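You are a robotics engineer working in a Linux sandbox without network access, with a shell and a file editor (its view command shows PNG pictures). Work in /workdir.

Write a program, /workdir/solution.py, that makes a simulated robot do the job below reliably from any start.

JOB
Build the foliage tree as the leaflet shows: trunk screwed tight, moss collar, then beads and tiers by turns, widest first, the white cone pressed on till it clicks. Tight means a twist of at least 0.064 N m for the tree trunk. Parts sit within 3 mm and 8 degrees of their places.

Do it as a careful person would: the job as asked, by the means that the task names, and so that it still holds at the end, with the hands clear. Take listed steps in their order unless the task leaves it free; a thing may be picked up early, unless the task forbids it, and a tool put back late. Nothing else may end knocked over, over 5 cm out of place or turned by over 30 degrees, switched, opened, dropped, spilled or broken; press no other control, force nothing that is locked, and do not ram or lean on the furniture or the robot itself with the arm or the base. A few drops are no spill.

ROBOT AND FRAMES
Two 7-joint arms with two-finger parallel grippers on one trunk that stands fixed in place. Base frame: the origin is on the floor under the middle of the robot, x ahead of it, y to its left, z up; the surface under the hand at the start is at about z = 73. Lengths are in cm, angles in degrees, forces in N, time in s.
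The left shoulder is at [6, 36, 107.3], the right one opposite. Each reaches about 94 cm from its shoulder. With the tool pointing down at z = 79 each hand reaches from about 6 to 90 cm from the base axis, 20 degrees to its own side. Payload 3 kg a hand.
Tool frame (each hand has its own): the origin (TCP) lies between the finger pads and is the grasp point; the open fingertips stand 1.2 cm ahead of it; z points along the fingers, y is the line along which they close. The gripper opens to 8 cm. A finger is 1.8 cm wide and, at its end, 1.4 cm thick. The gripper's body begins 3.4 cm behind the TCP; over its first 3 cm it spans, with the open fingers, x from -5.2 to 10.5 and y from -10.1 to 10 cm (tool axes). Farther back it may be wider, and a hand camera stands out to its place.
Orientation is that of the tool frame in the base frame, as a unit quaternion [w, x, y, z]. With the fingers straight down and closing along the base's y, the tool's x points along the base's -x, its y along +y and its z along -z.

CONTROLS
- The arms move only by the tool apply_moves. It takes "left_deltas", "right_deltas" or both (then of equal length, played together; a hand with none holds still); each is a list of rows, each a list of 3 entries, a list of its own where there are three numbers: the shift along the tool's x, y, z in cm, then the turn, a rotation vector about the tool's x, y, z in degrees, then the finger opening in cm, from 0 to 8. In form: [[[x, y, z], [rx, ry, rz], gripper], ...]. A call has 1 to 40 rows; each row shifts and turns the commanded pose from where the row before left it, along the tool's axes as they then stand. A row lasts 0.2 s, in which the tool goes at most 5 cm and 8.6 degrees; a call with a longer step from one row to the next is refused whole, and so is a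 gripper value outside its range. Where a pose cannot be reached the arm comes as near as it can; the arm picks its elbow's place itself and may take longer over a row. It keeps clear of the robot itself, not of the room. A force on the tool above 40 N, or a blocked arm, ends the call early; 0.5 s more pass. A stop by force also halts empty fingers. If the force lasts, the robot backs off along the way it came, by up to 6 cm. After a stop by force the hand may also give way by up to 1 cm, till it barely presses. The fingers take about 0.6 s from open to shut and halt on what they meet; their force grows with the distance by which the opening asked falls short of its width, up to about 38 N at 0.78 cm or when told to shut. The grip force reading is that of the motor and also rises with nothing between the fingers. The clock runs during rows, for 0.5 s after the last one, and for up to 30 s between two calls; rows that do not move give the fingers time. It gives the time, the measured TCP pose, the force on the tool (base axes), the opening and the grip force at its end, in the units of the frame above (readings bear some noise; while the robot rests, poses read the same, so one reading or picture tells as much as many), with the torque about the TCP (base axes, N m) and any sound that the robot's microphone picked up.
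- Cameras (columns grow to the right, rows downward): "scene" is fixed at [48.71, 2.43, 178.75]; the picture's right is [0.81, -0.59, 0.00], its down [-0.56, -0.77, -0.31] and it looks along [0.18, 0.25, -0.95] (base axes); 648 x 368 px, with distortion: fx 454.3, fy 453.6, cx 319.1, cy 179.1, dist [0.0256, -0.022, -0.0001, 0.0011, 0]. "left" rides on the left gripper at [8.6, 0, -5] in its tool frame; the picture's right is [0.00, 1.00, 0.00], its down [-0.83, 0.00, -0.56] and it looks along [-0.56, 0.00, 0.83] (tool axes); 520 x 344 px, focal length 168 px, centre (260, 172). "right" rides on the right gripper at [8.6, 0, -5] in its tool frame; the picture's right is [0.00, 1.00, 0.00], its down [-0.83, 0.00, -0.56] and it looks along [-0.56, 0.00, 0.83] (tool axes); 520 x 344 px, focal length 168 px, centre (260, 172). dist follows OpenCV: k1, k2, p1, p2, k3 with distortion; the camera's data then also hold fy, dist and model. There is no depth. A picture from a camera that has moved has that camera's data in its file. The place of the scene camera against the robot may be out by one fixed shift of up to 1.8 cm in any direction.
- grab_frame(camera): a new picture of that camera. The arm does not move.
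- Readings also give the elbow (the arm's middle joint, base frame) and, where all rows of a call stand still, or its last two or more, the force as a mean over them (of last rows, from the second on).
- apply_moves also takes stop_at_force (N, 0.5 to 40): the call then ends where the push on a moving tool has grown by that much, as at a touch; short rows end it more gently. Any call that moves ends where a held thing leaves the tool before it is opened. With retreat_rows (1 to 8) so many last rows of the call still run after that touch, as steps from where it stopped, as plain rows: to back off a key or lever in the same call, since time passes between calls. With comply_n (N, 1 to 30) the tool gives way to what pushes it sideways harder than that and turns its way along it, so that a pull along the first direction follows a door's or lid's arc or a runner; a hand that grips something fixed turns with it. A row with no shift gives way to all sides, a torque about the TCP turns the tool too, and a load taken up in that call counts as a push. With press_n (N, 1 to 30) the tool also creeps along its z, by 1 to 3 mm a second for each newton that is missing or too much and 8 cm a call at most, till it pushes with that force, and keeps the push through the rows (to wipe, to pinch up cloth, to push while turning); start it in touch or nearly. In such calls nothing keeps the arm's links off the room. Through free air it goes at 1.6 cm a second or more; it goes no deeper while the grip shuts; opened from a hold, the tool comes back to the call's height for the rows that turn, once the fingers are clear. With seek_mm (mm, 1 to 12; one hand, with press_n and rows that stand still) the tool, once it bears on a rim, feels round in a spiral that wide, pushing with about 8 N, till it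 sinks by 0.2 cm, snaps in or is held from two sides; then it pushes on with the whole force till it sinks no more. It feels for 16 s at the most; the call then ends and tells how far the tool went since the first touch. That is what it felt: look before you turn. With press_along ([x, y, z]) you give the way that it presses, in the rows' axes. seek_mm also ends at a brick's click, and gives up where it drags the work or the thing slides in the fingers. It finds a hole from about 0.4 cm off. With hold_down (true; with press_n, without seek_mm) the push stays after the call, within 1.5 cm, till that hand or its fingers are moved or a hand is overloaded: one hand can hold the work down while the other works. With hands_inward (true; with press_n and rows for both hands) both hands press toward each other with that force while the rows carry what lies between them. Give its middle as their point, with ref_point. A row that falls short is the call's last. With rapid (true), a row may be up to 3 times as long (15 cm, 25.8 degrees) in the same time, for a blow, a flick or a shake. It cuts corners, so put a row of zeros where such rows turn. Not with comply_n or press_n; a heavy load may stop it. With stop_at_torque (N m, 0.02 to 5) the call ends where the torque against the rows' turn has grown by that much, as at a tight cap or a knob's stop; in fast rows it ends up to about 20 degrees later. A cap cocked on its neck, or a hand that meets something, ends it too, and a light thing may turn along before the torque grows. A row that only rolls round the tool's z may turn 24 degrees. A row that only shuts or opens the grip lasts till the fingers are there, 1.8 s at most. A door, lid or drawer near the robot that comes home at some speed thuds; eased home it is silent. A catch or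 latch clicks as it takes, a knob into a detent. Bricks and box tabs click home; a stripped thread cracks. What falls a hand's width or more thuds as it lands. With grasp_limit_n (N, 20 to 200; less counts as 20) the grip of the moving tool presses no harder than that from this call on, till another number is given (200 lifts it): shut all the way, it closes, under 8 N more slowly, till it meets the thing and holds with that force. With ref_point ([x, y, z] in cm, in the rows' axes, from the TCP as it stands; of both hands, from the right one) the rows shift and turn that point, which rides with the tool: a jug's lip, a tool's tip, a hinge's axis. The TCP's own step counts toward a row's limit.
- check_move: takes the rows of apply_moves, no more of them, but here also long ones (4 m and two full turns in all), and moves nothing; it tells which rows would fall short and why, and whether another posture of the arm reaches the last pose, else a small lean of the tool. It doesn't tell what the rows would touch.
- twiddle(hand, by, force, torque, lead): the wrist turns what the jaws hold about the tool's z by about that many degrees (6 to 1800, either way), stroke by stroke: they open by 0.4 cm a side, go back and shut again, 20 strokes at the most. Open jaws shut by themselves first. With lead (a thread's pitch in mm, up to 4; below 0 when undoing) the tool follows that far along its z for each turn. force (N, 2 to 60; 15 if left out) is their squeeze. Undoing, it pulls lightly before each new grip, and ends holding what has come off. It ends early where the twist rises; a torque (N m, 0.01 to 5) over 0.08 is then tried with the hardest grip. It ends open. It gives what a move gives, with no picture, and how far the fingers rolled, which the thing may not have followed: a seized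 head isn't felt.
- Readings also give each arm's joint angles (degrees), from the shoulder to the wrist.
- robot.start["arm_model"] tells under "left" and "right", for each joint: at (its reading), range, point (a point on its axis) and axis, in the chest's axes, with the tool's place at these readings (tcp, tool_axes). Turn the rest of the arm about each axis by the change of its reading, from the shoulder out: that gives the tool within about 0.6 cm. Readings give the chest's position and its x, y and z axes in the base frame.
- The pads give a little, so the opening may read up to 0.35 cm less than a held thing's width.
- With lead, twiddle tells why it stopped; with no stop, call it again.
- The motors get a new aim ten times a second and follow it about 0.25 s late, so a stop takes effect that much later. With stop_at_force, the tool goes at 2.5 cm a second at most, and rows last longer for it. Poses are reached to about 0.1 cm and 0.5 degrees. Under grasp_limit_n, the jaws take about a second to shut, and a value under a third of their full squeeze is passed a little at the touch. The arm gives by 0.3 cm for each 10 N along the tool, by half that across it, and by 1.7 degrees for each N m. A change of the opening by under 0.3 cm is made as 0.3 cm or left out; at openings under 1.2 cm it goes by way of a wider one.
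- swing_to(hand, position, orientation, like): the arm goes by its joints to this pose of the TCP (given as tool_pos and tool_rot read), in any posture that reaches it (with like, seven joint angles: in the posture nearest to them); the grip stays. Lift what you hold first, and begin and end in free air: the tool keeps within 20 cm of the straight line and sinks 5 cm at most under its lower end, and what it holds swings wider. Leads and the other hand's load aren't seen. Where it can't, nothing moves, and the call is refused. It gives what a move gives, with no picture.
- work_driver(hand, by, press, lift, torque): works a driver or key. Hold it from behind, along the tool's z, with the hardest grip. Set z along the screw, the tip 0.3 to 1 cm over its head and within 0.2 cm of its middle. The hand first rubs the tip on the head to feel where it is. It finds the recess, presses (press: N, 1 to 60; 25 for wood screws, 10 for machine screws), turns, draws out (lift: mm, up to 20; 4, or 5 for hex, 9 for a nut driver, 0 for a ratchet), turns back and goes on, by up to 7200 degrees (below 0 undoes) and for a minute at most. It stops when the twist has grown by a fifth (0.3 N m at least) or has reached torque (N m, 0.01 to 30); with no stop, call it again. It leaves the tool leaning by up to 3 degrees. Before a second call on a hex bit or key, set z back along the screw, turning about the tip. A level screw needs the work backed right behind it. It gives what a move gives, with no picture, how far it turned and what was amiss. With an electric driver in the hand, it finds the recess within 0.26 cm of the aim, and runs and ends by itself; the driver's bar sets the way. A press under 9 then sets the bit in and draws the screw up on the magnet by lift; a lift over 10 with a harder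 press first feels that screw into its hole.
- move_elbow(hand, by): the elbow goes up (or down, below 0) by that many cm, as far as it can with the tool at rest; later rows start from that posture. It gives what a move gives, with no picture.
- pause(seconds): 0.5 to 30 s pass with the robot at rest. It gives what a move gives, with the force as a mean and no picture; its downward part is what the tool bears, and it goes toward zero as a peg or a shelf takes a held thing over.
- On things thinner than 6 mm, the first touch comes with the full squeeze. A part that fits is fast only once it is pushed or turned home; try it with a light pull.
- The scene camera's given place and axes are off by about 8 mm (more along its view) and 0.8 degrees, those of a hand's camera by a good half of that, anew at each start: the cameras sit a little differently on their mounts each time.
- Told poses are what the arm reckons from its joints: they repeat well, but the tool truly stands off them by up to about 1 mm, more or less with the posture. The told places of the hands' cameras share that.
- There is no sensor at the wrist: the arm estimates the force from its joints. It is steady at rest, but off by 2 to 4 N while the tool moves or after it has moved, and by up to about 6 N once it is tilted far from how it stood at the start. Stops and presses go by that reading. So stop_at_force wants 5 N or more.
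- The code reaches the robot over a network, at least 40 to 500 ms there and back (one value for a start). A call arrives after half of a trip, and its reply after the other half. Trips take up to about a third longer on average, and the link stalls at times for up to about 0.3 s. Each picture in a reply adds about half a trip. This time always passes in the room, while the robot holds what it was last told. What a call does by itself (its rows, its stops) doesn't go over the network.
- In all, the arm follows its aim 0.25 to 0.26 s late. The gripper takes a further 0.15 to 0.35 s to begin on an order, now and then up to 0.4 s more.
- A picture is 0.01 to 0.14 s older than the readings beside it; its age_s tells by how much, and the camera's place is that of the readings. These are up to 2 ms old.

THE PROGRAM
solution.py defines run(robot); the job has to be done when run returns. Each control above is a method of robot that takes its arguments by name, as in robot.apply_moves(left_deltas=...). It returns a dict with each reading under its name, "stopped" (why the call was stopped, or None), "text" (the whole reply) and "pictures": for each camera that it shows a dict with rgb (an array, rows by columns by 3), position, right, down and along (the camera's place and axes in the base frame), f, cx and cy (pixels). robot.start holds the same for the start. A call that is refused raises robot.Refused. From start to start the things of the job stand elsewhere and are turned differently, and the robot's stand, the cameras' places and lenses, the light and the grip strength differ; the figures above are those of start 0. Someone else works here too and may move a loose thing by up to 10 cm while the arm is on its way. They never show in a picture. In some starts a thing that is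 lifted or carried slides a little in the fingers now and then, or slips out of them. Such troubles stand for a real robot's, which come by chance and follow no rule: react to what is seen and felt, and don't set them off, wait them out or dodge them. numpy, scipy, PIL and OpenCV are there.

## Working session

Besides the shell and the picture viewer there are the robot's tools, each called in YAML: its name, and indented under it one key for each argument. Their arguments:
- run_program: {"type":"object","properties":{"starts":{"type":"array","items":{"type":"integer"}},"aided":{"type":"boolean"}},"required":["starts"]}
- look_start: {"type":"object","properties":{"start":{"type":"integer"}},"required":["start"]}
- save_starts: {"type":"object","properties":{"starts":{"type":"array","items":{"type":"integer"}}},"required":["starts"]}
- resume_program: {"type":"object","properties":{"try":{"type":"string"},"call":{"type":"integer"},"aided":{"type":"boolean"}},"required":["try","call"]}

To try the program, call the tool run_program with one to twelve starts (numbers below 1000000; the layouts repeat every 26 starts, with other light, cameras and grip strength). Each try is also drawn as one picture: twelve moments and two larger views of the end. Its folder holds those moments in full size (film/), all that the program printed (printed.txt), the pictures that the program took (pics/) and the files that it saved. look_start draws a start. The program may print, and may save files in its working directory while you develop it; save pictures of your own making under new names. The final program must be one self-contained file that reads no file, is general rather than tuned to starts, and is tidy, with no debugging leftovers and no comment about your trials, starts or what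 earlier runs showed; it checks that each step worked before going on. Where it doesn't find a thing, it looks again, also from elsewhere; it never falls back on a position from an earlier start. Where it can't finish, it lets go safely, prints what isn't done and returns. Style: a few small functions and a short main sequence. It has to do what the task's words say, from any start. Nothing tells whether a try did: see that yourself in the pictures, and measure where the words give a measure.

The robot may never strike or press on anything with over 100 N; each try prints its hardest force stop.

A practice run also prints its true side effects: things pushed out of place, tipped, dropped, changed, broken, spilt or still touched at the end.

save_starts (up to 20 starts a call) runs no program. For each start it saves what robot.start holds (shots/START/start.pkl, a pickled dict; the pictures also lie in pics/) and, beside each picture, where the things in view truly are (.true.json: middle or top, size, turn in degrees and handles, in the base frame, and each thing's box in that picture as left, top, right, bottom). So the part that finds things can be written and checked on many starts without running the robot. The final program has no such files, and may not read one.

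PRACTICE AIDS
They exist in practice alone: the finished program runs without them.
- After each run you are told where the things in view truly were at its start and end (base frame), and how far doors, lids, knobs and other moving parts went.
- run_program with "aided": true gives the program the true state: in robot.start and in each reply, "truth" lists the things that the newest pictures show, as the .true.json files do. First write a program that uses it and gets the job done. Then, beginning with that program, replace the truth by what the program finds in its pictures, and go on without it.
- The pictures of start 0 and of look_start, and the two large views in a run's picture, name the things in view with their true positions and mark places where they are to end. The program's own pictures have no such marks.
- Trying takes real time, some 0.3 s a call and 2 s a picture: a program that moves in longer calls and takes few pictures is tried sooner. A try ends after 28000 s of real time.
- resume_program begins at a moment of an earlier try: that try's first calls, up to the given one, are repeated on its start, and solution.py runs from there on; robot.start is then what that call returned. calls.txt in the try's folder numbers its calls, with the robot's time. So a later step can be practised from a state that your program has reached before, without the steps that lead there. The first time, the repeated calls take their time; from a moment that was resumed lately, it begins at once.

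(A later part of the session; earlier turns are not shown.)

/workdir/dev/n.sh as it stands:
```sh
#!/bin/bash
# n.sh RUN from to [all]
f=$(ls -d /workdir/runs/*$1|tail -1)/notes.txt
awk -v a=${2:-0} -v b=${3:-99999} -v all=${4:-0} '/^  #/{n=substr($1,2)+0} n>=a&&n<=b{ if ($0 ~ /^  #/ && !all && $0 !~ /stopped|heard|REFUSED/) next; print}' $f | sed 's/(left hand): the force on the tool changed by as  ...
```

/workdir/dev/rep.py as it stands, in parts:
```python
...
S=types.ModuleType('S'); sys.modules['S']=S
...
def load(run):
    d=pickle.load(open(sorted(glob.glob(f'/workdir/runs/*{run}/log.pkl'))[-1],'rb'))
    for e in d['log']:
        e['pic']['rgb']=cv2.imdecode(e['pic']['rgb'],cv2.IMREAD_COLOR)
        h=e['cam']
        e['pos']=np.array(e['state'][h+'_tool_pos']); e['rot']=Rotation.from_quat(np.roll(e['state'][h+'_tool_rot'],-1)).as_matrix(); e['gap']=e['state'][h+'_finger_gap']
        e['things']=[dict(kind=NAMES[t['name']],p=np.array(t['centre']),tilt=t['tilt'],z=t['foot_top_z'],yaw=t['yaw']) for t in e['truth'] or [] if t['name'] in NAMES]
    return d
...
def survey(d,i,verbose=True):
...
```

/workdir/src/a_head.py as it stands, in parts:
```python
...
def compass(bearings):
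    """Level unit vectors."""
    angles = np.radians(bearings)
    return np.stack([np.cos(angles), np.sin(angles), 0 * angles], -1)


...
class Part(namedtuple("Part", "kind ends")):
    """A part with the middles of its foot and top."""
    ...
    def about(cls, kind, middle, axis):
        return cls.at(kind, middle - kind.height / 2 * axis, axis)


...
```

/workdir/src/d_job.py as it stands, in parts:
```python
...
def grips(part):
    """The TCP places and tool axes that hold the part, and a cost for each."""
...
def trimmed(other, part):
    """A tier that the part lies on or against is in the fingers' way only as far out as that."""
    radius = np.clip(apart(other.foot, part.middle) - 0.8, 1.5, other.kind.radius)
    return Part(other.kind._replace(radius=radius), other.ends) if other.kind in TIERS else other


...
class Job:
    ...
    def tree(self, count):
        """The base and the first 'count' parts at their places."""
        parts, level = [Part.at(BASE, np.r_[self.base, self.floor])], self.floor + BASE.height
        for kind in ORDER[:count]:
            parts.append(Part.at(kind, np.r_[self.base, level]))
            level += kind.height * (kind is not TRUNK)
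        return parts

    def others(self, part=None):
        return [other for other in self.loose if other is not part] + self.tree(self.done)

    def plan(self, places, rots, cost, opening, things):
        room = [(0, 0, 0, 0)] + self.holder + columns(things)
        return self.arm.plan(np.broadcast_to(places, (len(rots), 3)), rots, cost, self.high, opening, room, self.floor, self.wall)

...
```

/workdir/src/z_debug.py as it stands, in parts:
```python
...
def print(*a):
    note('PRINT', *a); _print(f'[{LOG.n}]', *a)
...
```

```bash
cd /workdir/dev && W=210 ./n.sh 022_start117 755 990 | grep -vE "INSPECTED|sight_trunk" | head -60; W=210 ./n.sh 022_start239 325 375 1| grep -vE "INSPECTED|sight_trunk|pause|look" | head -20
```

```text
SURVEY done=12 pic135 widest ti(68.0,28.2):0.65 white con(70.0,58.0):0.50
FIT examine white cone pic137 score 0.36 foot [70.33 57.44 74.04] moved [ 0.34 -0.56  0.  ] axis [0. 0. 1.] err [-0.47  1.34] top 1.84 tilt 90
FIT examine white cone pic137 score 0.57 foot [69.67 56.95 73.03] moved [-0.32 -1.05 -1.01] axis [0.28 0.14 0.95] err [-0.54  1.15] top 0.62 tilt 90
FIT examine white cone pic137 score 0.38 foot [70.44 57.02 75.23] moved [ 0.11 -0.49  0.14] axis [-0.56  0.72 -0.41] err [-1.53  2.44] top -1.17 tilt 90
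FIT examine white cone pic137 score 0.49 foot [71.58 54.6  74.98] moved [-0.03 -0.99 -0.12] axis [-0.43  0.9   0.08] err [-0.12  0.39] top -1.09 tilt 90
FIT examine white cone pic137 score 0.37 foot [70.51 57.14 75.13] moved [-0.02 -0.6   0.04] axis [-0.73  0.56 -0.39] err [-1.82  2.21] top -1.27 tilt 90
FIT examine white cone pic137 score 0.40 foot [71.96 55.07 75.79] moved [-0.63 -1.65  0.69] axis [-0.75  0.6  -0.27] err [-0.41  0.24] top -0.61 tilt 90
FIT examine white cone pic137 score 0.35 foot [70.53 57.55 74.93] moved [-0.06 -0.49 -0.16] axis [-0.88 -0.37 -0.3 ] err [-2.12  0.68] top -1.47 tilt 90
FIT examine white cone pic137 score 0.30 foot [73.22 58.13 74.49] moved [ 0.34 -0.07 -0.61] axis [-0.97 -0.22  0.13] err [0.39 1.57] top -1.35 tilt 90
FIT examine white cone pic137 score 0.36 foot [70.46 57.71 75.11] moved [-0.03 -0.63  0.02] axis [-0.68 -0.64 -0.36] err [-1.77  0.27] top -1.29 tilt 90
FIT examine white cone pic137 score 0.30 foot [72.47 59.53 76.44] moved [ 0.07 -0.09  1.35] axis [-0.72 -0.6  -0.34] err [0.15 2.17] top 0.04 tilt 90
FIT examine white cone pic137 score 0.36 foot [70.3  57.62 75.01] moved [ 0.05 -0.92 -0.08] axis [-0.61 -0.68 -0.41] err [-1.77  0.09] top -1.39 tilt 90
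FIT examine white cone pic137 score 0.32 foot [70.9  60.25 75.39] moved [-0.36 -0.35  0.3 ] axis [-0.28 -0.94 -0.2 ] err [-0.49  2.19] top -1.01 tilt 90
FIT examine white cone pic137 score 0.58 foot [70.09 58.04 75.54] moved [ 0.15 -0.56  0.45] axis [ 0.36 -0.91 -0.2 ] err [0.05 0.02] top -0.86 tilt 90
FIT examine white cone pic137 score 0.33 foot [69.69 60.36 74.98] moved [-0.1  -0.53 -0.11] axis [ 0.08 -0.99 -0.11] err [-0.94  2.18] top -1.42 tilt 90
FIT examine white cone pic137 score 0.60 foot [70.02 58.07 75.43] moved [ 0.36 -0.43  0.34] axis [ 0.4  -0.91 -0.13] err [0.05 0.06] top -0.97 tilt 90
FIT examine white cone pic137 score 0.39 foot [67.99 59.38 72.74] moved [-0.38 -1.03 -2.36] axis [ 0.6  -0.71  0.37] err [-1.56  1.78] top -2.13 tilt 90
FIT examine white cone pic137 score 0.48 foot [69.4  57.79 74.03] moved [-0.05 -0.47 -1.06] axis [ 0.59 -0.73  0.35] err [-0.17  0.16] top -0.91 tilt 90
FIT examine white cone pic137 score 0.35 foot [67.27 58.71 74.17] moved [-0.11 -0.56 -0.92] axis [ 0.89 -0.39  0.21] err [-1.65  1.79] top -1.34 tilt 90
FIT examine white cone pic137 score 0.30 foot [69.56 57.17 74.6 ] moved [ 0.17 -0.79 -0.49] axis [0.92 0.24 0.31] err [0.69 1.56] top -0.51 tilt 90
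FIT examine white cone pic137 score 0.35 foot [67.25 56.46 73.56] moved [ 0.15 -1.34 -1.53] axis [0.85 0.29 0.43] err [-1.76  0.97] top -1.03 tilt 90
FIT examine white cone pic137 score 0.29 foot [69.82 57.33 75.05] moved [ 0.33 -0.34 -0.04] axis [0.73 0.57 0.38] err [0.55 2.43] top 0.24 tilt 90
FIT examine white cone pic137 score 0.38 foot [67.95 55.21 74.22] moved [ 0.37 -1.17 -0.88] axis [0.68 0.68 0.26] err [-1.41  0.55] top -1.11 tilt 90
FIT examine white cone pic137 score 0.31 foot [69.92 57.2  74.86] moved [ 0.19 -0.26 -0.23] axis [0.5  0.75 0.42] err [0.17 2.69] top 0.23 tilt 90
FIT examine white cone pic137 score 0.39 foot [67.97 55.09 73.91] moved [-0.75 -0.3  -1.19] axis [0.65 0.69 0.32] err [-1.48  0.45] top -1.15 tilt 90
FIT examine white cone pic137 score 0.37 foot [70.32 56.98 75.07] moved [ 0.29 -0.42 -0.03] axis [-0.36  0.93 -0.01] err [-1.24  2.84] top -1.33 tilt 90
FIT examine white cone pic137 score 0.50 foot [71.45 54.4  74.62] moved [ 1.26 -0.71 -0.47] axis [-0.29  0.95  0.13] err [0.05 0.29] top -1.22 tilt 90
EXAMINED white cone [69.67 56.95 73.03] [0.28 0.14 0.95] err [-0.54  1.15] top 0.62 tilt 90
SWING fetch/take room 4.5 z [ 0.16  0.07 -0.98] y [ 0.41 -0.91  0.  ] q [ -17.   18.   -1.  103.   -1.   49. -173.]
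FIT fetch/take white cone pic138 score 0.56 foot [69.29 57.33 73.03] moved [-0.38  0.38  0.  ] axis [0.28 0.14 0.95] err [-0.92  1.53] top 0.62 tilt 90
  #782 1715s apply fetch/take [69.56, 57.16, 77.08] gap 3.72 F [1.0, -0.7, 1.2] stopped in row 1 touchh
PRINT Setback: stopped in row 1 touchh as was asked; the commanded pose now lies on the row's line, as far along as the tool got
SURVEY done=12 pic143 widest ti(68.0,28.0):0.64 white con(70.0,58.0):0.48
FIT examine white cone pic145 score 0.36 foot [70.29 57.49 74.04] moved [ 0.3  -0.51  0.  ] axis [0. 0. 1.] err [-0.51  1.39] top 1.84 tilt 90
FIT examine white cone pic145 score 0.58 foot [69.51 57.03 72.94] moved [-0.48 -0.97 -1.1 ] axis [0.3  0.12 0.95] err [-0.66  1.19] top 0.51 tilt 90
FIT examine white cone pic145 score 0.38 foot [70.52 56.82 75.17] moved [ 0.19 -0.68  0.08] axis [-0.55  0.8  -0.25] err [-1.44  2.39] top -1.23 tilt 90
FIT examine white cone pic145 score 0.49 foot [71.49 54.42 74.62] moved [-0.12 -1.18 -0.47] axis [-0.33  0.94  0.07] err [-0.01  0.29] top -1.47 tilt 90
FIT examine white cone pic145 score 0.38 foot [70.44 56.88 74.65] moved [-0.09 -0.86 -0.44] axis [-0.67  0.66 -0.34] err [-1.76  2.17] top -1.75 tilt 90
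FIT examine white cone pic145 score 0.42 foot [72.   55.02 75.63] moved [-0.59 -1.71  0.54] axis [-0.74  0.61 -0.28] err [-0.36  0.19] top -0.77 tilt 90
FIT examine white cone pic145 score 0.36 foot [70.49 57.58 74.85] moved [-0.1  -0.46 -0.25] axis [-0.89 -0.35 -0.29] err [-2.18  0.75] top -1.55 tilt 90
FIT examine white cone pic145 score 0.29 foot [72.77 58.46 75.19] moved [-0.11  0.26  0.1 ] axis [-0.88 -0.39 -0.26] err [0.11 1.55] top -1.21 tilt 90
FIT examine white cone pic145 score 0.36 foot [70.54 57.79 75.12] moved [ 0.05 -0.55  0.03] axis [-0.77 -0.58 -0.26] err [-1.88  0.48] top -1.28 tilt 90
FIT examine white cone pic145 score 0.30 foot [72.6  59.3  76.18] moved [ 0.2  -0.32  1.09] axis [-0.8  -0.53 -0.3 ] err [0.12 2.1 ] top -0.22 tilt 90
FIT examine white cone pic145 score 0.37 foot [70.26 57.8  75.15] moved [ 0.01 -0.74  0.06] axis [-0.51 -0.75 -0.42] err [-1.62  0.12] top -1.25 tilt 90
FIT examine white cone pic145 score 0.32 foot [71.27 60.2  75.67] moved [ 0.01 -0.41  0.58] axis [-0.4  -0.88 -0.25] err [-0.36  2.24] top -0.73 tilt 90
FIT examine white cone pic145 score 0.54 foot [70.07 58.17 75.42] moved [ 0.13 -0.43  0.33] axis [ 0.31 -0.93 -0.19] err [-0.07  0.11] top -0.98 tilt 90
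FIT examine white cone pic145 score 0.34 foot [69.4  60.33 74.79] moved [-0.39 -0.56 -0.3 ] axis [ 0.15 -0.98 -0.09] err [-1.08  2.17] top -1.61 tilt 90
FIT examine white cone pic145 score 0.60 foot [69.75 58.05 74.92] moved [ 0.1  -0.45 -0.17] axis [ 0.47 -0.88  0.03] err [-0.05  0.1 ] top -1.36 tilt 90
FIT examine white cone pic145 score 0.37 foot [68.48 59.84 74.19] moved [ 0.11 -0.57 -0.9 ] axis [ 0.45 -0.89 -0.09] err [-1.38  1.87] top -2.21 tilt 90
FIT examine white cone pic145 score 0.50 foot [69.38 57.78 74.  ] moved [-0.07 -0.48 -1.09] axis [ 0.59 -0.73  0.35] err [-0.18  0.15] top -0.94 tilt 90
FIT examine white cone pic145 score 0.36 foot [67.23 58.7  73.58] moved [-0.15 -0.58 -1.51] axis [ 0.86 -0.37  0.35] err [-1.76  1.82] top -1.35 tilt 90
FIT examine white cone pic145 score 0.30 foot [69.35 57.23 74.75] moved [-0.05 -0.73 -0.34] axis [0.96 0.26 0.06] err [0.57 1.67] top -1.40 tilt 90
FIT examine white cone pic145 score 0.35 foot [67.04 57.33 74.38] moved [-0.05 -0.47 -0.71] axis [0.96 0.09 0.26] err [-1.74  1.43] top -0.92 tilt 90
FIT examine white cone pic145 score 0.31 foot [69.53 57.04 74.28] moved [ 0.04 -0.63 -0.81] axis [0.82 0.43 0.37] err [0.46 1.85] top -0.57 tilt 90
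FIT examine white cone pic145 score 0.38 foot [67.75 55.46 74.17] moved [ 0.16 -0.92 -0.92] axis [0.73 0.63 0.26] err [-1.51  0.68] top -1.14 tilt 90
FIT examine white cone pic145 score 0.30 foot [69.71 56.98 74.38] moved [-0.02 -0.48 -0.71] axis [0.6  0.73 0.33] err [0.18 2.41] top -0.65 tilt 90
FIT examine white cone pic145 score 0.39 foot [68.16 55.05 73.7 ] moved [-0.55 -0.35 -1.39] axis [0.57 0.73 0.38] err [-1.44  0.47] top -1.10 tilt 90
FIT examine white cone pic145 score 0.36 foot [70.19 56.91 74.99] moved [ 0.16 -0.49 -0.11] axis [-0.21  0.98  0.03] err [-1.06  2.86] top -1.30 tilt 90
FIT examine white cone pic145 score 0.48 foot [71.49 54.4  74.69] moved [ 1.3 -0.7 -0.4] axis [-0.34  0.94 -0.  ] err [-0.02  0.28] top -1.71 tilt 90
EXAMINED white cone [69.51 57.03 72.94] [0.3  0.12 0.95] err [-0.66  1.19] top 0.51 tilt 90
SURVEY done=3 pic63 base(67.7,27.5):0.74 widest ti(82.5,57.3):0.50 wide tier(83.2,-2.7):0.64 middle ti(81.5,11.5):0.47 narrow ti(79.5,42.3):0.48 narrowest(69.2,50.0):0.64 bead(70.5,-3.7):0.86 bead(72.0,3.0):0.6
FIT examine widest tier pic65 score 0.44 foot [82.62 55.71 75.  ] moved [ 0.14 -1.55  0.  ] axis [0. 0. 1.] err [ 2.82 -3.39] top -0.00 tilt 0
FIT examine widest tier pic65 score 0.50 foot [83.6  56.3  74.13] moved [ 1.12 -0.96 -0.87] axis [0. 0. 1.] err [ 3.8 -2.8] top -0.87 tilt 0
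EXAMINED widest tier [83.6  56.3  74.13] [0. 0. 1.] err [ 3.8 -2.8] top -0.87 tilt 0
  #340 932s apply fetch/take [82.41, 53.11, 103.05] gap 8.01 F [1.0, 0.0, 0.2] q [-27, 39, 20, 74, -15, 55, -174] 
  #341 934s swing fetch/take [83.61, 56.3, 103.08] gap 8.01 F [0.6, -1.0, 0.2] q [-15, 47, 1, 56, -2, 67, -170] 
SWING fetch/take room 5.6 z [ 0.16  0.07 -0.98] y [ 0.41 -0.91  0.  ] q [ -14.   47.   -1.   56.   -1.   67. -170.]
  #342 944s apply fetch/take [83.64, 56.25, 80.74] gap 8.01 F [2.2, -0.4, 1.4] q [-15, 62, 2, 63, -4, 46, -168] 
FIT fetch/take widest tier pic66 score 0.58 foot [83.91 55.97 74.13] moved [ 0.31 -0.33  0.  ] axis [0. 0. 1.] err [ 4.11 -3.13] top -0.87 tilt 0
  #345 948s apply fetch/take [83.89, 56.03, 77.46] gap 4.6 F [2.0, -0.4, 1.5] q [-15, 67, 2, 59, -5, 44, -168] 
  #347 951s apply fetch/take [83.9, 55.92, 77.49] gap 4.6 F [1.6, 0.0, 1.3] q [-15, 67, 2, 59, -5, 44, -168] 
  #349 954s apply fetch/take [83.9, 55.92, 77.02] gap 4.6 F [0.7, 0.4, 1.7] stopped in row 5 touchh
  #350 957s apply fetch/take/seize [83.89, 55.95, 77.06] gap 0.0 F [0.9, 0.6, 2.9] q [-15, 67, 2, 59, -5, 44, -168] 
PRINT Setback: the fingers missed the widest tier
  #351 958s apply recover/release [83.93, 55.89, 77.07] gap 1.38 F [1.4, -1.2, 3.3] q [-15, 67, 2, 59, -5, 44, -168] 
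  #352 960s apply recover/release [83.89, 55.97, 82.9] gap 1.4 F [1.9, -0.2, -1.5] q [-16, 60, 3, 63, -5, 47, -168] 
SURVEY done=3 pic71 base(67.7,27.5):0.70 widest ti(79.7,58.0):0.52 wide tier(83.5,-2.7):0.63 middle ti(81.5,11.8):0.46 narrow ti(79.5,42.5):0.48 narrowest(69.2,49.8):0.65 bead(70.5,-3.7):0.85 bead(70.2,9.0):0.7
```

```bash
cd /workdir/dev && cat > n.sh <<'E'
#!/bin/bash
# n.sh RUN from to [all]
f=$(ls -d /workdir/runs/*$1|tail -1)/notes.txt
awk -v a=${2:-0} -v b=${3:-99999} -v all=${4:-0} '/^  #/{n=substr($1,2)+0} n>=a&&n<=b{ if ($0 ~ /^  #/ && !all && $0 !~ /stopped|heard|REFUSED/) next;
 if ($0 ~ /^FIT [a-z_\/]*examine/) { k++; match($0,/score [0-9.]+/); s=substr($0,RSTART+6,4)+0; if (k==1 || s>m) {m=s; L=$0}; next }
 if (k) { print L " (of " k ")"; k=0 }
 print}' $f | sed 's/(left hand): the force on the tool changed by as muc/touch/; s/ q \[[^]]*\] stopped/ stopped/; s/ as was asked; the commanded.*//' | grep -vE "^INSPECTED|inspect/sight_trunk" | cut -c1-${W:-200}
E
W=330 ./n.sh 022_start117 660 682 1 | grep -v pause | tail -12;  W=300 ./n.sh 022_start5 60 130 | head -20; W=300 ./n.sh 022_start5 862 950 | head -14
```

```text
  #665 1471s swing survey/look_down [63.16, 27.79, 103.08] gap 8.01 F [0.4, -2.6, 0.9] q [8, -1, 0, 138, -15, 14, -159] 
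  #668 1475s swing survey/look_down [63.23, 50.63, 103.02] gap 8.01 F [0.1, -1.7, -0.6] q [-3, 1, -11, 136, 5, 13, -187] 
  #671 1479s swing survey/look_down [63.25, 4.95, 103.0] gap 8.01 F [-1.0, -0.8, -0.5] q [20, 11, 10, 119, -36, 28, -122] 
SURVEY done=10 pic119 widest ti(68.0,28.0):0.65 narrowest(69.5,50.0):0.64 bead(66.2,64.7):0.47 white con(69.2,58.2):0.65
  #674 1484s swing examine/look_closely [63.62, 67.99, 103.07] gap 8.01 F [-0.3, -0.7, -0.8] q [-50, 16, 22, 110, -7, 41, -181] 
  #675 1494s apply examine/look_closely [63.78, 68.0, 79.08] gap 8.01 F [-0.5, -0.6, -0.5] q [-43, 40, 12, 111, -20, 15, -172] 
  #678 1500s apply examine/look_closely [66.93, 60.69, 79.08] gap 8.01 F [0.7, -1.0, -0.3] q [-33, 40, 10, 112, -22, 15, -162] 
FIT examine bead pic121 score 0.66 foot [66.23 64.65 74.04] moved [-0.01 -0.1   0.  ] axis [0. 0. 1.] err [-0.07  0.05] top -0.06 tilt 0 (of 1)
EXAMINED bead [66.23 64.65 74.04] [0. 0. 1.] err [-0.07  0.05] top -0.06 tilt 0
  #681 1504s apply fetch/take [66.93, 60.67, 102.98] gap 8.01 F [1.7, -1.0, -0.9] q [-43, 15, 22, 111, -9, 40, -172] 
  #682 1510s swing fetch/take [66.3, 64.62, 103.07] gap 8.01 F [1.3, 0.3, -0.3] q [-24, 31, -9, 80, 20, 83, 48] 
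SWING fetch/take room 5.0 z [-0.04 -0.34 -0.94] y [-0.99  0.1   0.  ] q [-22.  31. -11.  80.  21.  83.  47.]
FIT examine white cone pic17 score 0.64 foot [85.42 30.48 74.14] moved [0.34 0.03 0.  ] axis [0. 0. 1.] err [ 0.02 -0.02] top 0.04 tilt 0 (of 1)
EXAMINED white cone [85.42 30.48 74.14] [0. 0. 1.] err [ 0.02 -0.02] top 0.04 tilt 0
SWING relocate/take room 3.5 z [ 0.16  0.07 -0.98] y [ 0.41 -0.91  0.  ] q [   7.   46.   -3.   58.   -3.   68. -150.]
FIT relocate/take white cone pic18 score 0.63 foot [85.37 30.47 74.14] moved [-0.04 -0.    0.  ] axis [0. 0. 1.] err [-0.03 -0.03] top 0.04 tilt 0
PRINT TEST DROP white cone [85.41 30.39 94.61]
  #75 142s apply relocate/set_down/carry [85.44, 30.4, 96.11] gap 3.31 F [0.8, 0.6, 1.2] q [7, 48, -3, 64, -3, 59, -150] heard: thud
PRINT Setback: test drop
FIT survey/find_trunk trunk pic21 score 0.62 foot [67.65 15.93 74.14] moved [-0.17 -0.02  0.  ] axis [0. 0. 1.] err [-0.05 -0.07] top 0.14 tilt 0
SURVEY done=0 pic21 base(67.8,27.4):0.86 trunk(67.8,15.9):0.60 widest ti(82.3,57.2):0.45 wide tier(83.3,-2.8):0.62 middle ti(81.6,11.4):0.47 narrow ti(79.1,42.4):0.39 narrowest(69.1,49.9):0.51 moss coll(67.1,39.9):0.86 bead(79.8,33.2):0.63 bead(79.6,27.4):0.61 bead(79.6,21.7):0.60 bead(72.3,2.9):0.5
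FIT examine white cone pic23 score 0.64 foot [84.11 31.36 75.  ] moved [-0.11  0.12 -0.19] axis [-0.43  0.9   0.04] err [-0.09  0.06] top -1.44 tilt 95 (of 26)
EXAMINED white cone [83.14 32.14 72.89] [ 0.32 -0.11  0.94] err [ 0.51 -1.29] top 0.24 tilt 95
SWING relocate/take room 2.1 z [ 0.17 -0.04 -0.98] y [-0.21 -0.98 -0.  ] q [ -10.   40.   19.   71.  -12.   61. -184.]
FIT relocate/take white cone pic24 score 0.62 foot [83.16 32.2  72.89] moved [0.02 0.07 0.  ] axis [ 0.32 -0.11  0.94] err [ 0.53 -1.22] top 0.24 tilt 95
  #103 194s apply relocate/take [83.31, 32.22, 77.31] gap 3.77 F [0.5, 0.8, 1.5] stopped in row 1 touchh
PRINT Setback: stopped in row 1 touchh
FIT survey/find_trunk trunk pic27 score 0.59 foot [67.66 15.9  74.14] moved [-0.16 -0.05  0.  ] axis [0. 0. 1.] err [-0.04 -0.1 ] top 0.14 tilt 0
SURVEY done=0 pic27 base(67.6,27.7):0.85 trunk(67.8,15.9):0.63 widest ti(82.1,57.2):0.46 wide tier(83.1,-3.1):0.61 middle ti(81.3,11.4):0.50 narrow ti(79.1,42.4):0.39 narrowest(69.1,49.9):0.53 moss coll(67.1,39.9):0.87 bead(79.6,27.4):0.81 bead(79.6,21.7):0.73 bead(79.6,33.2):0.70 bead(72.1,2.9):0.5
FIT examine white cone pic29 score 0.69 foot [83.37 31.4  72.88] moved [-0.7  -0.04 -1.26] axis [0.29 0.1  0.95] err [ 0.69 -1.49] top 0.48 tilt 90 (of 26)
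EXAMINED white cone [83.37 31.4  72.88] [0.29 0.1  0.95] err [ 0.69 -1.49] top 0.48 tilt 90
SWING relocate/take room 2.2 z [ 0.16  0.07 -0.98] y [ 0.41 -0.91  0.  ] q [   7.   40.   -3.   68.   -3.   63. -151.]
PRINT TEST DROP bead [79.6  21.85 99.82]
  #863 1711s apply fetch/mount_part/carry [79.62, 21.84, 101.36] gap 3.83 F [1.2, 0.7, 1.4] q [20, 42, -14, 66, 10, 73, -173] heard: thud
PRINT Setback: test drop
SWING free_tip/straddle room 17.5 z [ 0.  0. -1.] y [ 0. -1.  0.] q [   8.   15.   -0.  105.   -0.   60. -172.]
SWING free_tip/straddle room 17.5 z [ 0.  0. -1.] y [ 0.99 -0.1   0.  ] q [  8.  15.  -0. 105.  -0.  60. -88.]
SURVEY done=6 pic169 widest ti(67.6,26.9):0.67 middle ti(81.6,11.7):0.48 narrow ti(79.3,42.2):0.39 narrowest(69.3,49.7):0.47 bead(72.3,2.9):0.61 bead(79.6,21.9):0.61 bead(70.3,8.9):0.56 white con(84.1,31.2):0.52
FIT examine bead pic171 score 0.64 foot [79.67 21.79 74.14] moved [ 0.1  -0.15  0.  ] axis [0. 0. 1.] err [-0.03 -0.11] top 0.04 tilt 0 (of 1)
EXAMINED bead [79.67 21.79 74.14] [0. 0. 1.] err [-0.03 -0.11] top 0.04 tilt 0
SWING fetch/take None
SWING fetch/relocate/take None
SWING fetch/relocate/take None
SWING fetch/relocate/take None
SWING fetch/relocate/take None
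SWING fetch/relocate/take None
```

```bash
cd /workdir/dev && cat > t38.py <<'E'
from rep import *
d=load('022_start5'); L=d['log']; j=survey(d,169,False)
p=[p for p in j.loose if p.kind is S.BEAD and p.foot[0]>78][0]; j.loose.remove(p) if 0 else None
j.loose=[o for o in j.loose if o is not p]
def why(p):
    places,rots,cost=S.grips(p)
    for o in [None]+j.others():
        st=j.plan(places,rots,cost,p.kind.width+1.6,[S.trimmed(o,p)] if o else [])
        if o is None: n0=len(st)
        if o is None or len(st)<n0: print('  ',o and (o.kind.name,o.foot,o.axis[2]),len(st))
    st=j.plan(places,rots,cost,p.kind.width+1.6,[S.trimmed(o,p) for o in j.others()]); print('all',len(st),[(round(s.room,1),s.rot[:,2]) for s in st[:3]])
    st=j.plan(places,rots,cost,p.kind.width+1.6,j.tree(j.done)); print('tree',len(st),[(round(s.room,1),s.rot[:,2]) for s in st[:3]])
why(p)
d=load('022_start219'); L=d['log']; i=[i for i,e in enumerate(L) if e['tag']=='survey/look_down' and e['n']>850][2]; j=survey(d,i,False); j.loose=[]
why(S.Part.about(S.CONE,np.array([73,17.8,75.15]),S.compass(-69))); why(S.Part.about(S.CONE,np.array([73,17.8,75.15]),S.compass(21)))
E
python t38.py;  W=200 ./n.sh 022_start219 850 1020 | uniq | grep -v "free_tip"| head -24
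```

```text
   None 334
   ('white cone', array([83.95, 31.  , 74.14]), np.float64(1.0)) 326
   ('base', array([67.7 , 27.5 , 74.14]), np.float64(1.0)) 246
   ('trunk', array([67.7 , 27.5 , 78.14]), np.float64(1.0)) 135
   ('moss collar', array([67.7 , 27.5 , 78.14]), np.float64(1.0)) 298
   ('bead', array([67.7 , 27.5 , 79.14]), np.float64(1.0)) 316
   ('widest tier', array([67.7 , 27.5 , 80.34]), np.float64(1.0)) 30
   ('bead', array([67.7 , 27.5 , 81.74]), np.float64(1.0)) 288
   ('wide tier', array([67.7 , 27.5 , 82.94]), np.float64(1.0)) 39
all 4 [(np.float64(0.5), array([ 0.,  0., -1.])), (np.float64(0.4), array([ 0.,  0., -1.])), (np.float64(0.5), array([ 0.,  0., -1.]))]
tree 4 [(np.float64(0.5), array([ 0.,  0., -1.])), (np.float64(0.4), array([ 0.,  0., -1.])), (np.float64(0.5), array([ 0.,  0., -1.]))]
   None 0
all 0 []
tree 0 []
   None 81
   ('base', array([67.7 , 27.5 , 74.05]), np.float64(1.0)) 60
   ('trunk', array([67.7 , 27.5 , 78.05]), np.float64(1.0)) 21
   ('moss collar', array([67.7 , 27.5 , 78.05]), np.float64(1.0)) 0
   ('bead', array([67.7 , 27.5 , 79.05]), np.float64(1.0)) 6
   ('widest tier', array([67.7 , 27.5 , 80.25]), np.float64(1.0)) 0
   ('bead', array([67.7 , 27.5 , 81.65]), np.float64(1.0)) 6
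   ('wide tier', array([67.7 , 27.5 , 82.85]), np.float64(1.0)) 0
   ('bead', array([67.7 , 27.5 , 84.25]), np.float64(1.0)) 6
   ('middle tier', array([67.7 , 27.5 , 85.45]), np.float64(1.0)) 0
   ('bead', array([67.7 , 27.5 , 86.85]), np.float64(1.0)) 6
   ('narrow tier', array([67.7 , 27.5 , 88.05]), np.float64(1.0)) 0
   ('bead', array([67.7 , 27.5 , 89.45]), np.float64(1.0)) 6
   ('narrowest tier', array([67.7 , 27.5 , 90.65]), np.float64(1.0)) 0
all 0 []
tree 0 []
SURVEY done=12 pic149 widest ti(67.7,28.0):0.64 white con(71.7,17.3):0.24
FIT examine white cone pic151 score 0.59 foot [71.05 17.13 75.51] moved [-0.17  0.14  0.4 ] axis [ 0.92  0.37 -0.15] err [-0.02  0.1 ] top -0.89 tilt 90 (of 26)
EXAMINED white cone [71.87 17.03 72.85] [-0.01  0.09  1.  ] err [-1.14 -0.57] top 0.63 tilt 90
SWING fetch/relocate/take None
HANDS right
FIT make_way/examine white cone pic153 score 0.63 foot [71.69 16.8  72.53] moved [-0.18 -0.23 -0.32] axis [0.01 0.18 0.98] err [-1.29 -0.63] top 0.26 tilt 90 (of 26)
EXAMINED white cone [71.69 16.8  72.53] [0.01 0.18 0.98] err [-1.29 -0.63] top 0.26 tilt 90
SWING make_way/relocate/take None
HANDS left
PRINT Setback: the white cone is out of the hand's reach
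SURVEY done=12 pic158 widest ti(68.0,27.8):0.63 white con(53.5,5.5):0.27 [stray white con(53.5,-21.7):0.27 []]
PRINT Setback: the white cone is not in sight
SURVEY done=12 pic163 widest ti(67.7,28.0):0.62 white con(71.7,17.0):0.17 [stray white con(74.0,18.3):0.75 [73.99 18.29 75.35]]
FIT examine white cone pic165 score 0.63 foot [71.06 17.13 75.38] moved [-0.43  0.31 -1.02] axis [ 0.93  0.35 -0.11] err [0.01 0.07] top -1.02 tilt 90 (of 26)
EXAMINED white cone [71.05 17.13 75.1 ] [0.94 0.35 0.  ] err [0.01 0.07] top -1.30 tilt 90
SWING fetch/take None
SWING fetch/relocate/take None
HANDS right
FIT make_way/examine white cone pic167 score 0.60 foot [71.02 17.01 75.1 ] moved [-0.03 -0.12  0.  ] axis [0.94 0.35 0.  ] err [-0.02 -0.05] top -1.30 tilt 90 (of 3)
EXAMINED white cone [71.02 17.01 75.1 ] [0.94 0.35 0.  ] err [-0.02 -0.05] top -1.30 tilt 90
SWING make_way/relocate/take None
HANDS left
PRINT Setback: the white cone is out of the hand's reach
SURVEY done=12 pic172 widest ti(67.7,28.0):0.64 white con(71.7,17.3):0.25
```

```bash
cd /workdir/dev && W=190 ./n.sh 022_start226 614 840 | grep -v "free_tip" | sed 's/narrow ti.*//' | head -42; W=190 ./n.sh 022_start230 808 1130 | grep -v -E "free_tip/straddle room|SURVEY" | head -24
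```

```text
  #614 1242s swing fetch/mount_part/carry [83.43, 1.63, 103.58] gap 0.0 F [-3.4, 4.4, 0.5] q [25, 45, 0, 67, -10, 38, -161] heard: thud | stopped (left hand): the held thing left the tool; t
PRINT Setback: stopped (left hand): the held thing left the tool; the commanded pose is now the measured one
SURVEY done=5 pic110 widest ti(67.7,27.4):0.58 wide tier(83.7,5.1):0.63 middle ti(81.5,11.9):0.36 
FIT examine wide tier pic112 score 0.69 foot [83.63  4.56 75.65] moved [-0.09 -0.59  1.2 ] axis [0. 0. 1.] err [ 0.13 -0.14] top -1.25 tilt 11 (of 2)
EXAMINED wide tier [83.63  4.56 75.65] [0. 0. 1.] err [ 0.13 -0.14] top -1.25 tilt 11
SWING fetch/relocate/take room 4.2 z [ 0.31 -0.14 -0.94] y [-0.41 -0.91  0.  ] q [  22.   49.    0.   57.    0.   54. -182.]
FIT fetch/relocate/take wide tier pic113 score 0.82 foot [83.63  4.55 75.65] moved [ 0.   -0.01  0.  ] axis [0. 0. 1.] err [ 0.13 -0.15] top -1.25 tilt 11
  #664 1335s apply fetch/relocate/take [83.75, 4.59, 78.2] gap 4.59 F [-1.8, 2.0, 1.8] stopped in row 4 touchh
PRINT Setback: the fingers missed the wide tier
SURVEY done=5 pic118 widest ti(67.7,27.9):0.58 wide tier(82.2,4.9):0.65 middle ti(81.5,12.4):0.39 
FIT examine wide tier pic120 score 0.60 foot [81.47  4.39 73.16] moved [-0.74 -0.51 -1.28] axis [0. 0. 1.] err [-1.03  0.49] top -3.24 tilt 8 (of 2)
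EXAMINED wide tier [81.47  4.39 73.16] [0. 0. 1.] err [-1.03  0.49] top -3.24 tilt 8
SWING fetch/relocate/take room 2.4 z [ 0.04 -0.34 -0.94] y [-0.99 -0.1   0.  ] q [ 21.  56.  -5.  41.  23.  76. 110.]
FIT fetch/relocate/take wide tier pic121 score 0.77 foot [82.56  4.7  73.16] moved [1.08 0.3  0.  ] axis [0. 0. 1.] err [0.06 0.8 ] top -3.24 tilt 8
  #698 1405s apply fetch/relocate/take [82.37, 4.58, 77.63] gap 4.59 F [-1.0, 2.5, 1.3] stopped in row 1 touchh
PRINT Setback: stopped in row 1 touchh
SURVEY done=5 pic126 widest ti(68.0,27.4):0.57 wide tier(82.2,5.1):0.64 middle ti(81.5,12.4):0.38 
FIT examine wide tier pic128 score 0.62 foot [81.5   4.38 73.1 ] moved [-0.71 -0.77 -1.34] axis [0. 0. 1.] err [-1.1   0.48] top -3.30 tilt 8 (of 2)
EXAMINED wide tier [81.5   4.38 73.1 ] [0. 0. 1.] err [-1.1   0.48] top -3.30 tilt 8
SWING fetch/relocate/take room 2.3 z [ 0.04 -0.34 -0.94] y [-0.99 -0.1   0.  ] q [ 21.  56.  -5.  41.  23.  76. 110.]
FIT fetch/relocate/take wide tier pic129 score 0.77 foot [82.59  4.8  73.1 ] moved [1.09 0.42 0.  ] axis [0. 0. 1.] err [-0.01  0.9 ] top -3.30 tilt 8
  #731 1477s apply fetch/relocate/take [82.35, 4.57, 77.65] gap 4.59 F [-1.4, 0.6, 0.4] stopped in row 2 touchh
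PRINT Setback: stopped in row 2 touchh
SURVEY done=5 pic134 widest ti(67.7,27.6):0.59 wide tier(82.5,4.6):0.65 middle ti(81.7,12.1):0.39 
FIT examine wide tier pic136 score 0.71 foot [82.86  3.76 75.47] moved [ 0.4  -0.89  1.02] axis [0. 0. 1.] err [ 0.16 -0.14] top -0.93 tilt 8 (of 2)
EXAMINED wide tier [82.86  3.76 75.47] [0. 0. 1.] err [ 0.16 -0.14] top -0.93 tilt 8
SWING fetch/relocate/take room 3.6 z [ 0.33  0.07 -0.94] y [ 0.21 -0.98  0.  ] q [  21.   52.    8.   50.  -21.   63. -136.]
FIT fetch/relocate/take wide tier pic137 score 0.74 foot [82.83  3.83 75.47] moved [-0.03  0.07  0.  ] axis [0. 0. 1.] err [ 0.13 -0.07] top -0.93 tilt 8
PRINT Setback: the fingers missed the wide tier
SURVEY done=5 pic142 widest ti(68.0,27.6):0.58 wide tier(83.5,2.1):0.61 middle ti(81.7,12.1):0.41 
FIT examine wide tier pic144 score 0.73 foot [83.2   2.54 75.17] moved [-0.27  0.39  0.73] axis [0. 0. 1.] err [-0.   -0.06] top -1.13 tilt 8 (of 2)
EXAMINED wide tier [83.2   2.54 75.17] [0. 0. 1.] err [-0.   -0.06] top -1.13 tilt 8
SWING fetch/relocate/take room 3.5 z [ 0.59  0.26 -0.77] y [ 0.41 -0.91  0.  ] q [  34.   48.  -10.   63.  -32.   49. -110.]
FIT fetch/relocate/take wide tier pic145 score 0.81 foot [83.16  2.53 75.17] moved [-0.04 -0.01  0.  ] axis [0. 0. 1.] err [-0.04 -0.07] top -1.13 tilt 8
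  #802 1612s apply fetch/relocate/take [83.12, 2.5, 77.89] gap 4.62 F [-2.1, 2.5, 0.5] stopped in row 4 touchh
PRINT Setback: the fingers missed the wide tier
SURVEY done=5 pic150 widest ti(68.0,27.6):0.57 wide tier(83.7,1.4):0.66 middle ti(81.5,12.1):0.41 
FIT examine wide tier pic152 score 0.74 foot [83.72  1.34 74.96] moved [ 0.   -0.06  0.51] axis [0. 0. 1.] err [ 0.12 -0.06] top -0.54 tilt 4 (of 2)
EXAMINED wide tier [83.72  1.34 74.44] [0. 0. 1.] err [ 0.12 -0.06] top -1.06 tilt 4
SWING fetch/relocate/take room 3.7 z [ 0.28 -0.2  -0.94] y [-0.59 -0.81  0.  ] q [  22.   55.    3.   46.    2.   60. -194.]
FIT fetch/relocate/take wide tier pic153 score 0.82 foot [83.42  1.5  74.44] moved [-0.29  0.16  0.  ] axis [0. 0. 1.] err [-0.18  0.1 ] top -1.06 tilt 4
  #838 1679s apply fetch/relocate/take [83.49, 1.39, 77.08] gap 4.59 F [-0.2, 1.7, 0.3] stopped in row 5 touchh
PRINT TEST DROP narrowest tier [67.77 28.37 97.14]
PRINT Setback: test drop
  #822 1897s apply p/recover/set_down/carry [67.58, 27.83, 102.82] gap 1.43 F [-2.3, 2.1, 1.8] stopped in row 3 (left hand): the held thing left the tool; the comman
  #823 1898s apply free_tip/recover/release [67.6, 27.83, 102.8] gap 4.42 F [-2.4, 1.8, 1.8] q [7, 15, 0, 106, 0, 60, 8] heard: thud
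FIT examine narrowest tier pic143 score 0.83 foot [65.78 35.58 74.89] moved [ 0.03 -0.17  0.  ] axis [0. 0. 1.] err [-0.02 -0.02] top -0.01 tilt 0 (of 1)
EXAMINED narrowest tier [65.78 35.58 74.89] [0. 0. 1.] err [-0.02 -0.02] top -0.01 tilt 0
SWING fetch/take room 2.7 z [ 0.05 -0.17 -0.98] y [0.95 0.31 0.  ] q [ 14.  10. -16. 113.  15.  55. -83.]
FIT fetch/take narrowest tier pic144 score 0.66 foot [65.74 35.68 74.89] moved [-0.05  0.1   0.  ] axis [0. 0. 1.] err [-0.06  0.08] top -0.01 tilt 0
SWING fetch/mount_part/carry room 5.4 z [-0.16 -0.07 -0.98] y [ 0.4  -0.92  0.  ] q [   6.   22.    4.   93.    4.   73. -148.]
  #864 1996s apply tch/mount_part/touch_off [68.73, 23.24, 95.86] gap 2.64 F [0.8, 1.3, 2.9] stopped in row 11 touch
TOUCHED narrowest tier slid 0.41 [68.7  23.24 93.85]
  #871 2006s apply fetch/mount_part/lower [68.32, 24.29, 95.41] gap 2.64 F [-1.7, -0.3, 2.9] stopped in row 7 touchh
  #874 2010s apply fetch/mount_part/lower [68.48, 24.22, 95.44] gap 2.64 F [0.0, 1.6, 1.6] stopped in row 5 touchh
  #879 2017s apply fetch/mount_part/lower [68.37, 24.56, 95.25] gap 2.64 F [-1.0, 2.2, 1.2] stopped in row 6 touchh
  #884 2023s apply fetch/mount_part/lower [68.2, 24.34, 95.42] gap 2.64 F [0.6, 0.9, 0.4] stopped in row 4 touchh
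  #887 2027s apply fetch/mount_part/lower [68.1, 24.28, 95.39] gap 2.64 F [1.1, -1.3, 2.7] stopped in row 5 touchh
  #890 2031s apply fetch/mount_part/lower [68.14, 24.16, 95.42] gap 2.64 F [0.4, -2.7, 5.3] stopped in row 4 touchh
  #893 2036s apply fetch/mount_part/lower [68.4, 24.07, 95.4] gap 2.64 F [0.3, -1.7, 1.3] stopped in row 6 touchh
  #896 2040s apply fetch/mount_part/lower [68.6, 24.28, 95.42] gap 2.64 F [0.8, 0.5, 2.5] stopped in row 5 touchh
  #899 2044s apply fetch/mount_part/lower [68.54, 24.47, 95.37] gap 2.64 F [0.0, 2.2, 1.8] stopped in row 5 touchh
  #904 2051s apply fetch/mount_part/lower [68.32, 24.71, 95.05] gap 2.64 F [0.2, 1.4, -0.4] stopped in row 6 touchh
  #909 2058s apply fetch/mount_part/lower [68.14, 24.66, 94.44] gap 2.64 F [-0.7, 1.8, 2.2] stopped in row 7 touchh
  #914 2065s apply fetch/mount_part/lower [68.05, 24.46, 94.47] gap 2.64 F [0.3, 0.5, 1.7] stopped in row 4 touchh
  #919 2071s apply fetch/mount_part/lower [68.03, 24.25, 94.53] gap 2.64 F [1.0, 1.7, 1.7] stopped in row 5 touchh
```

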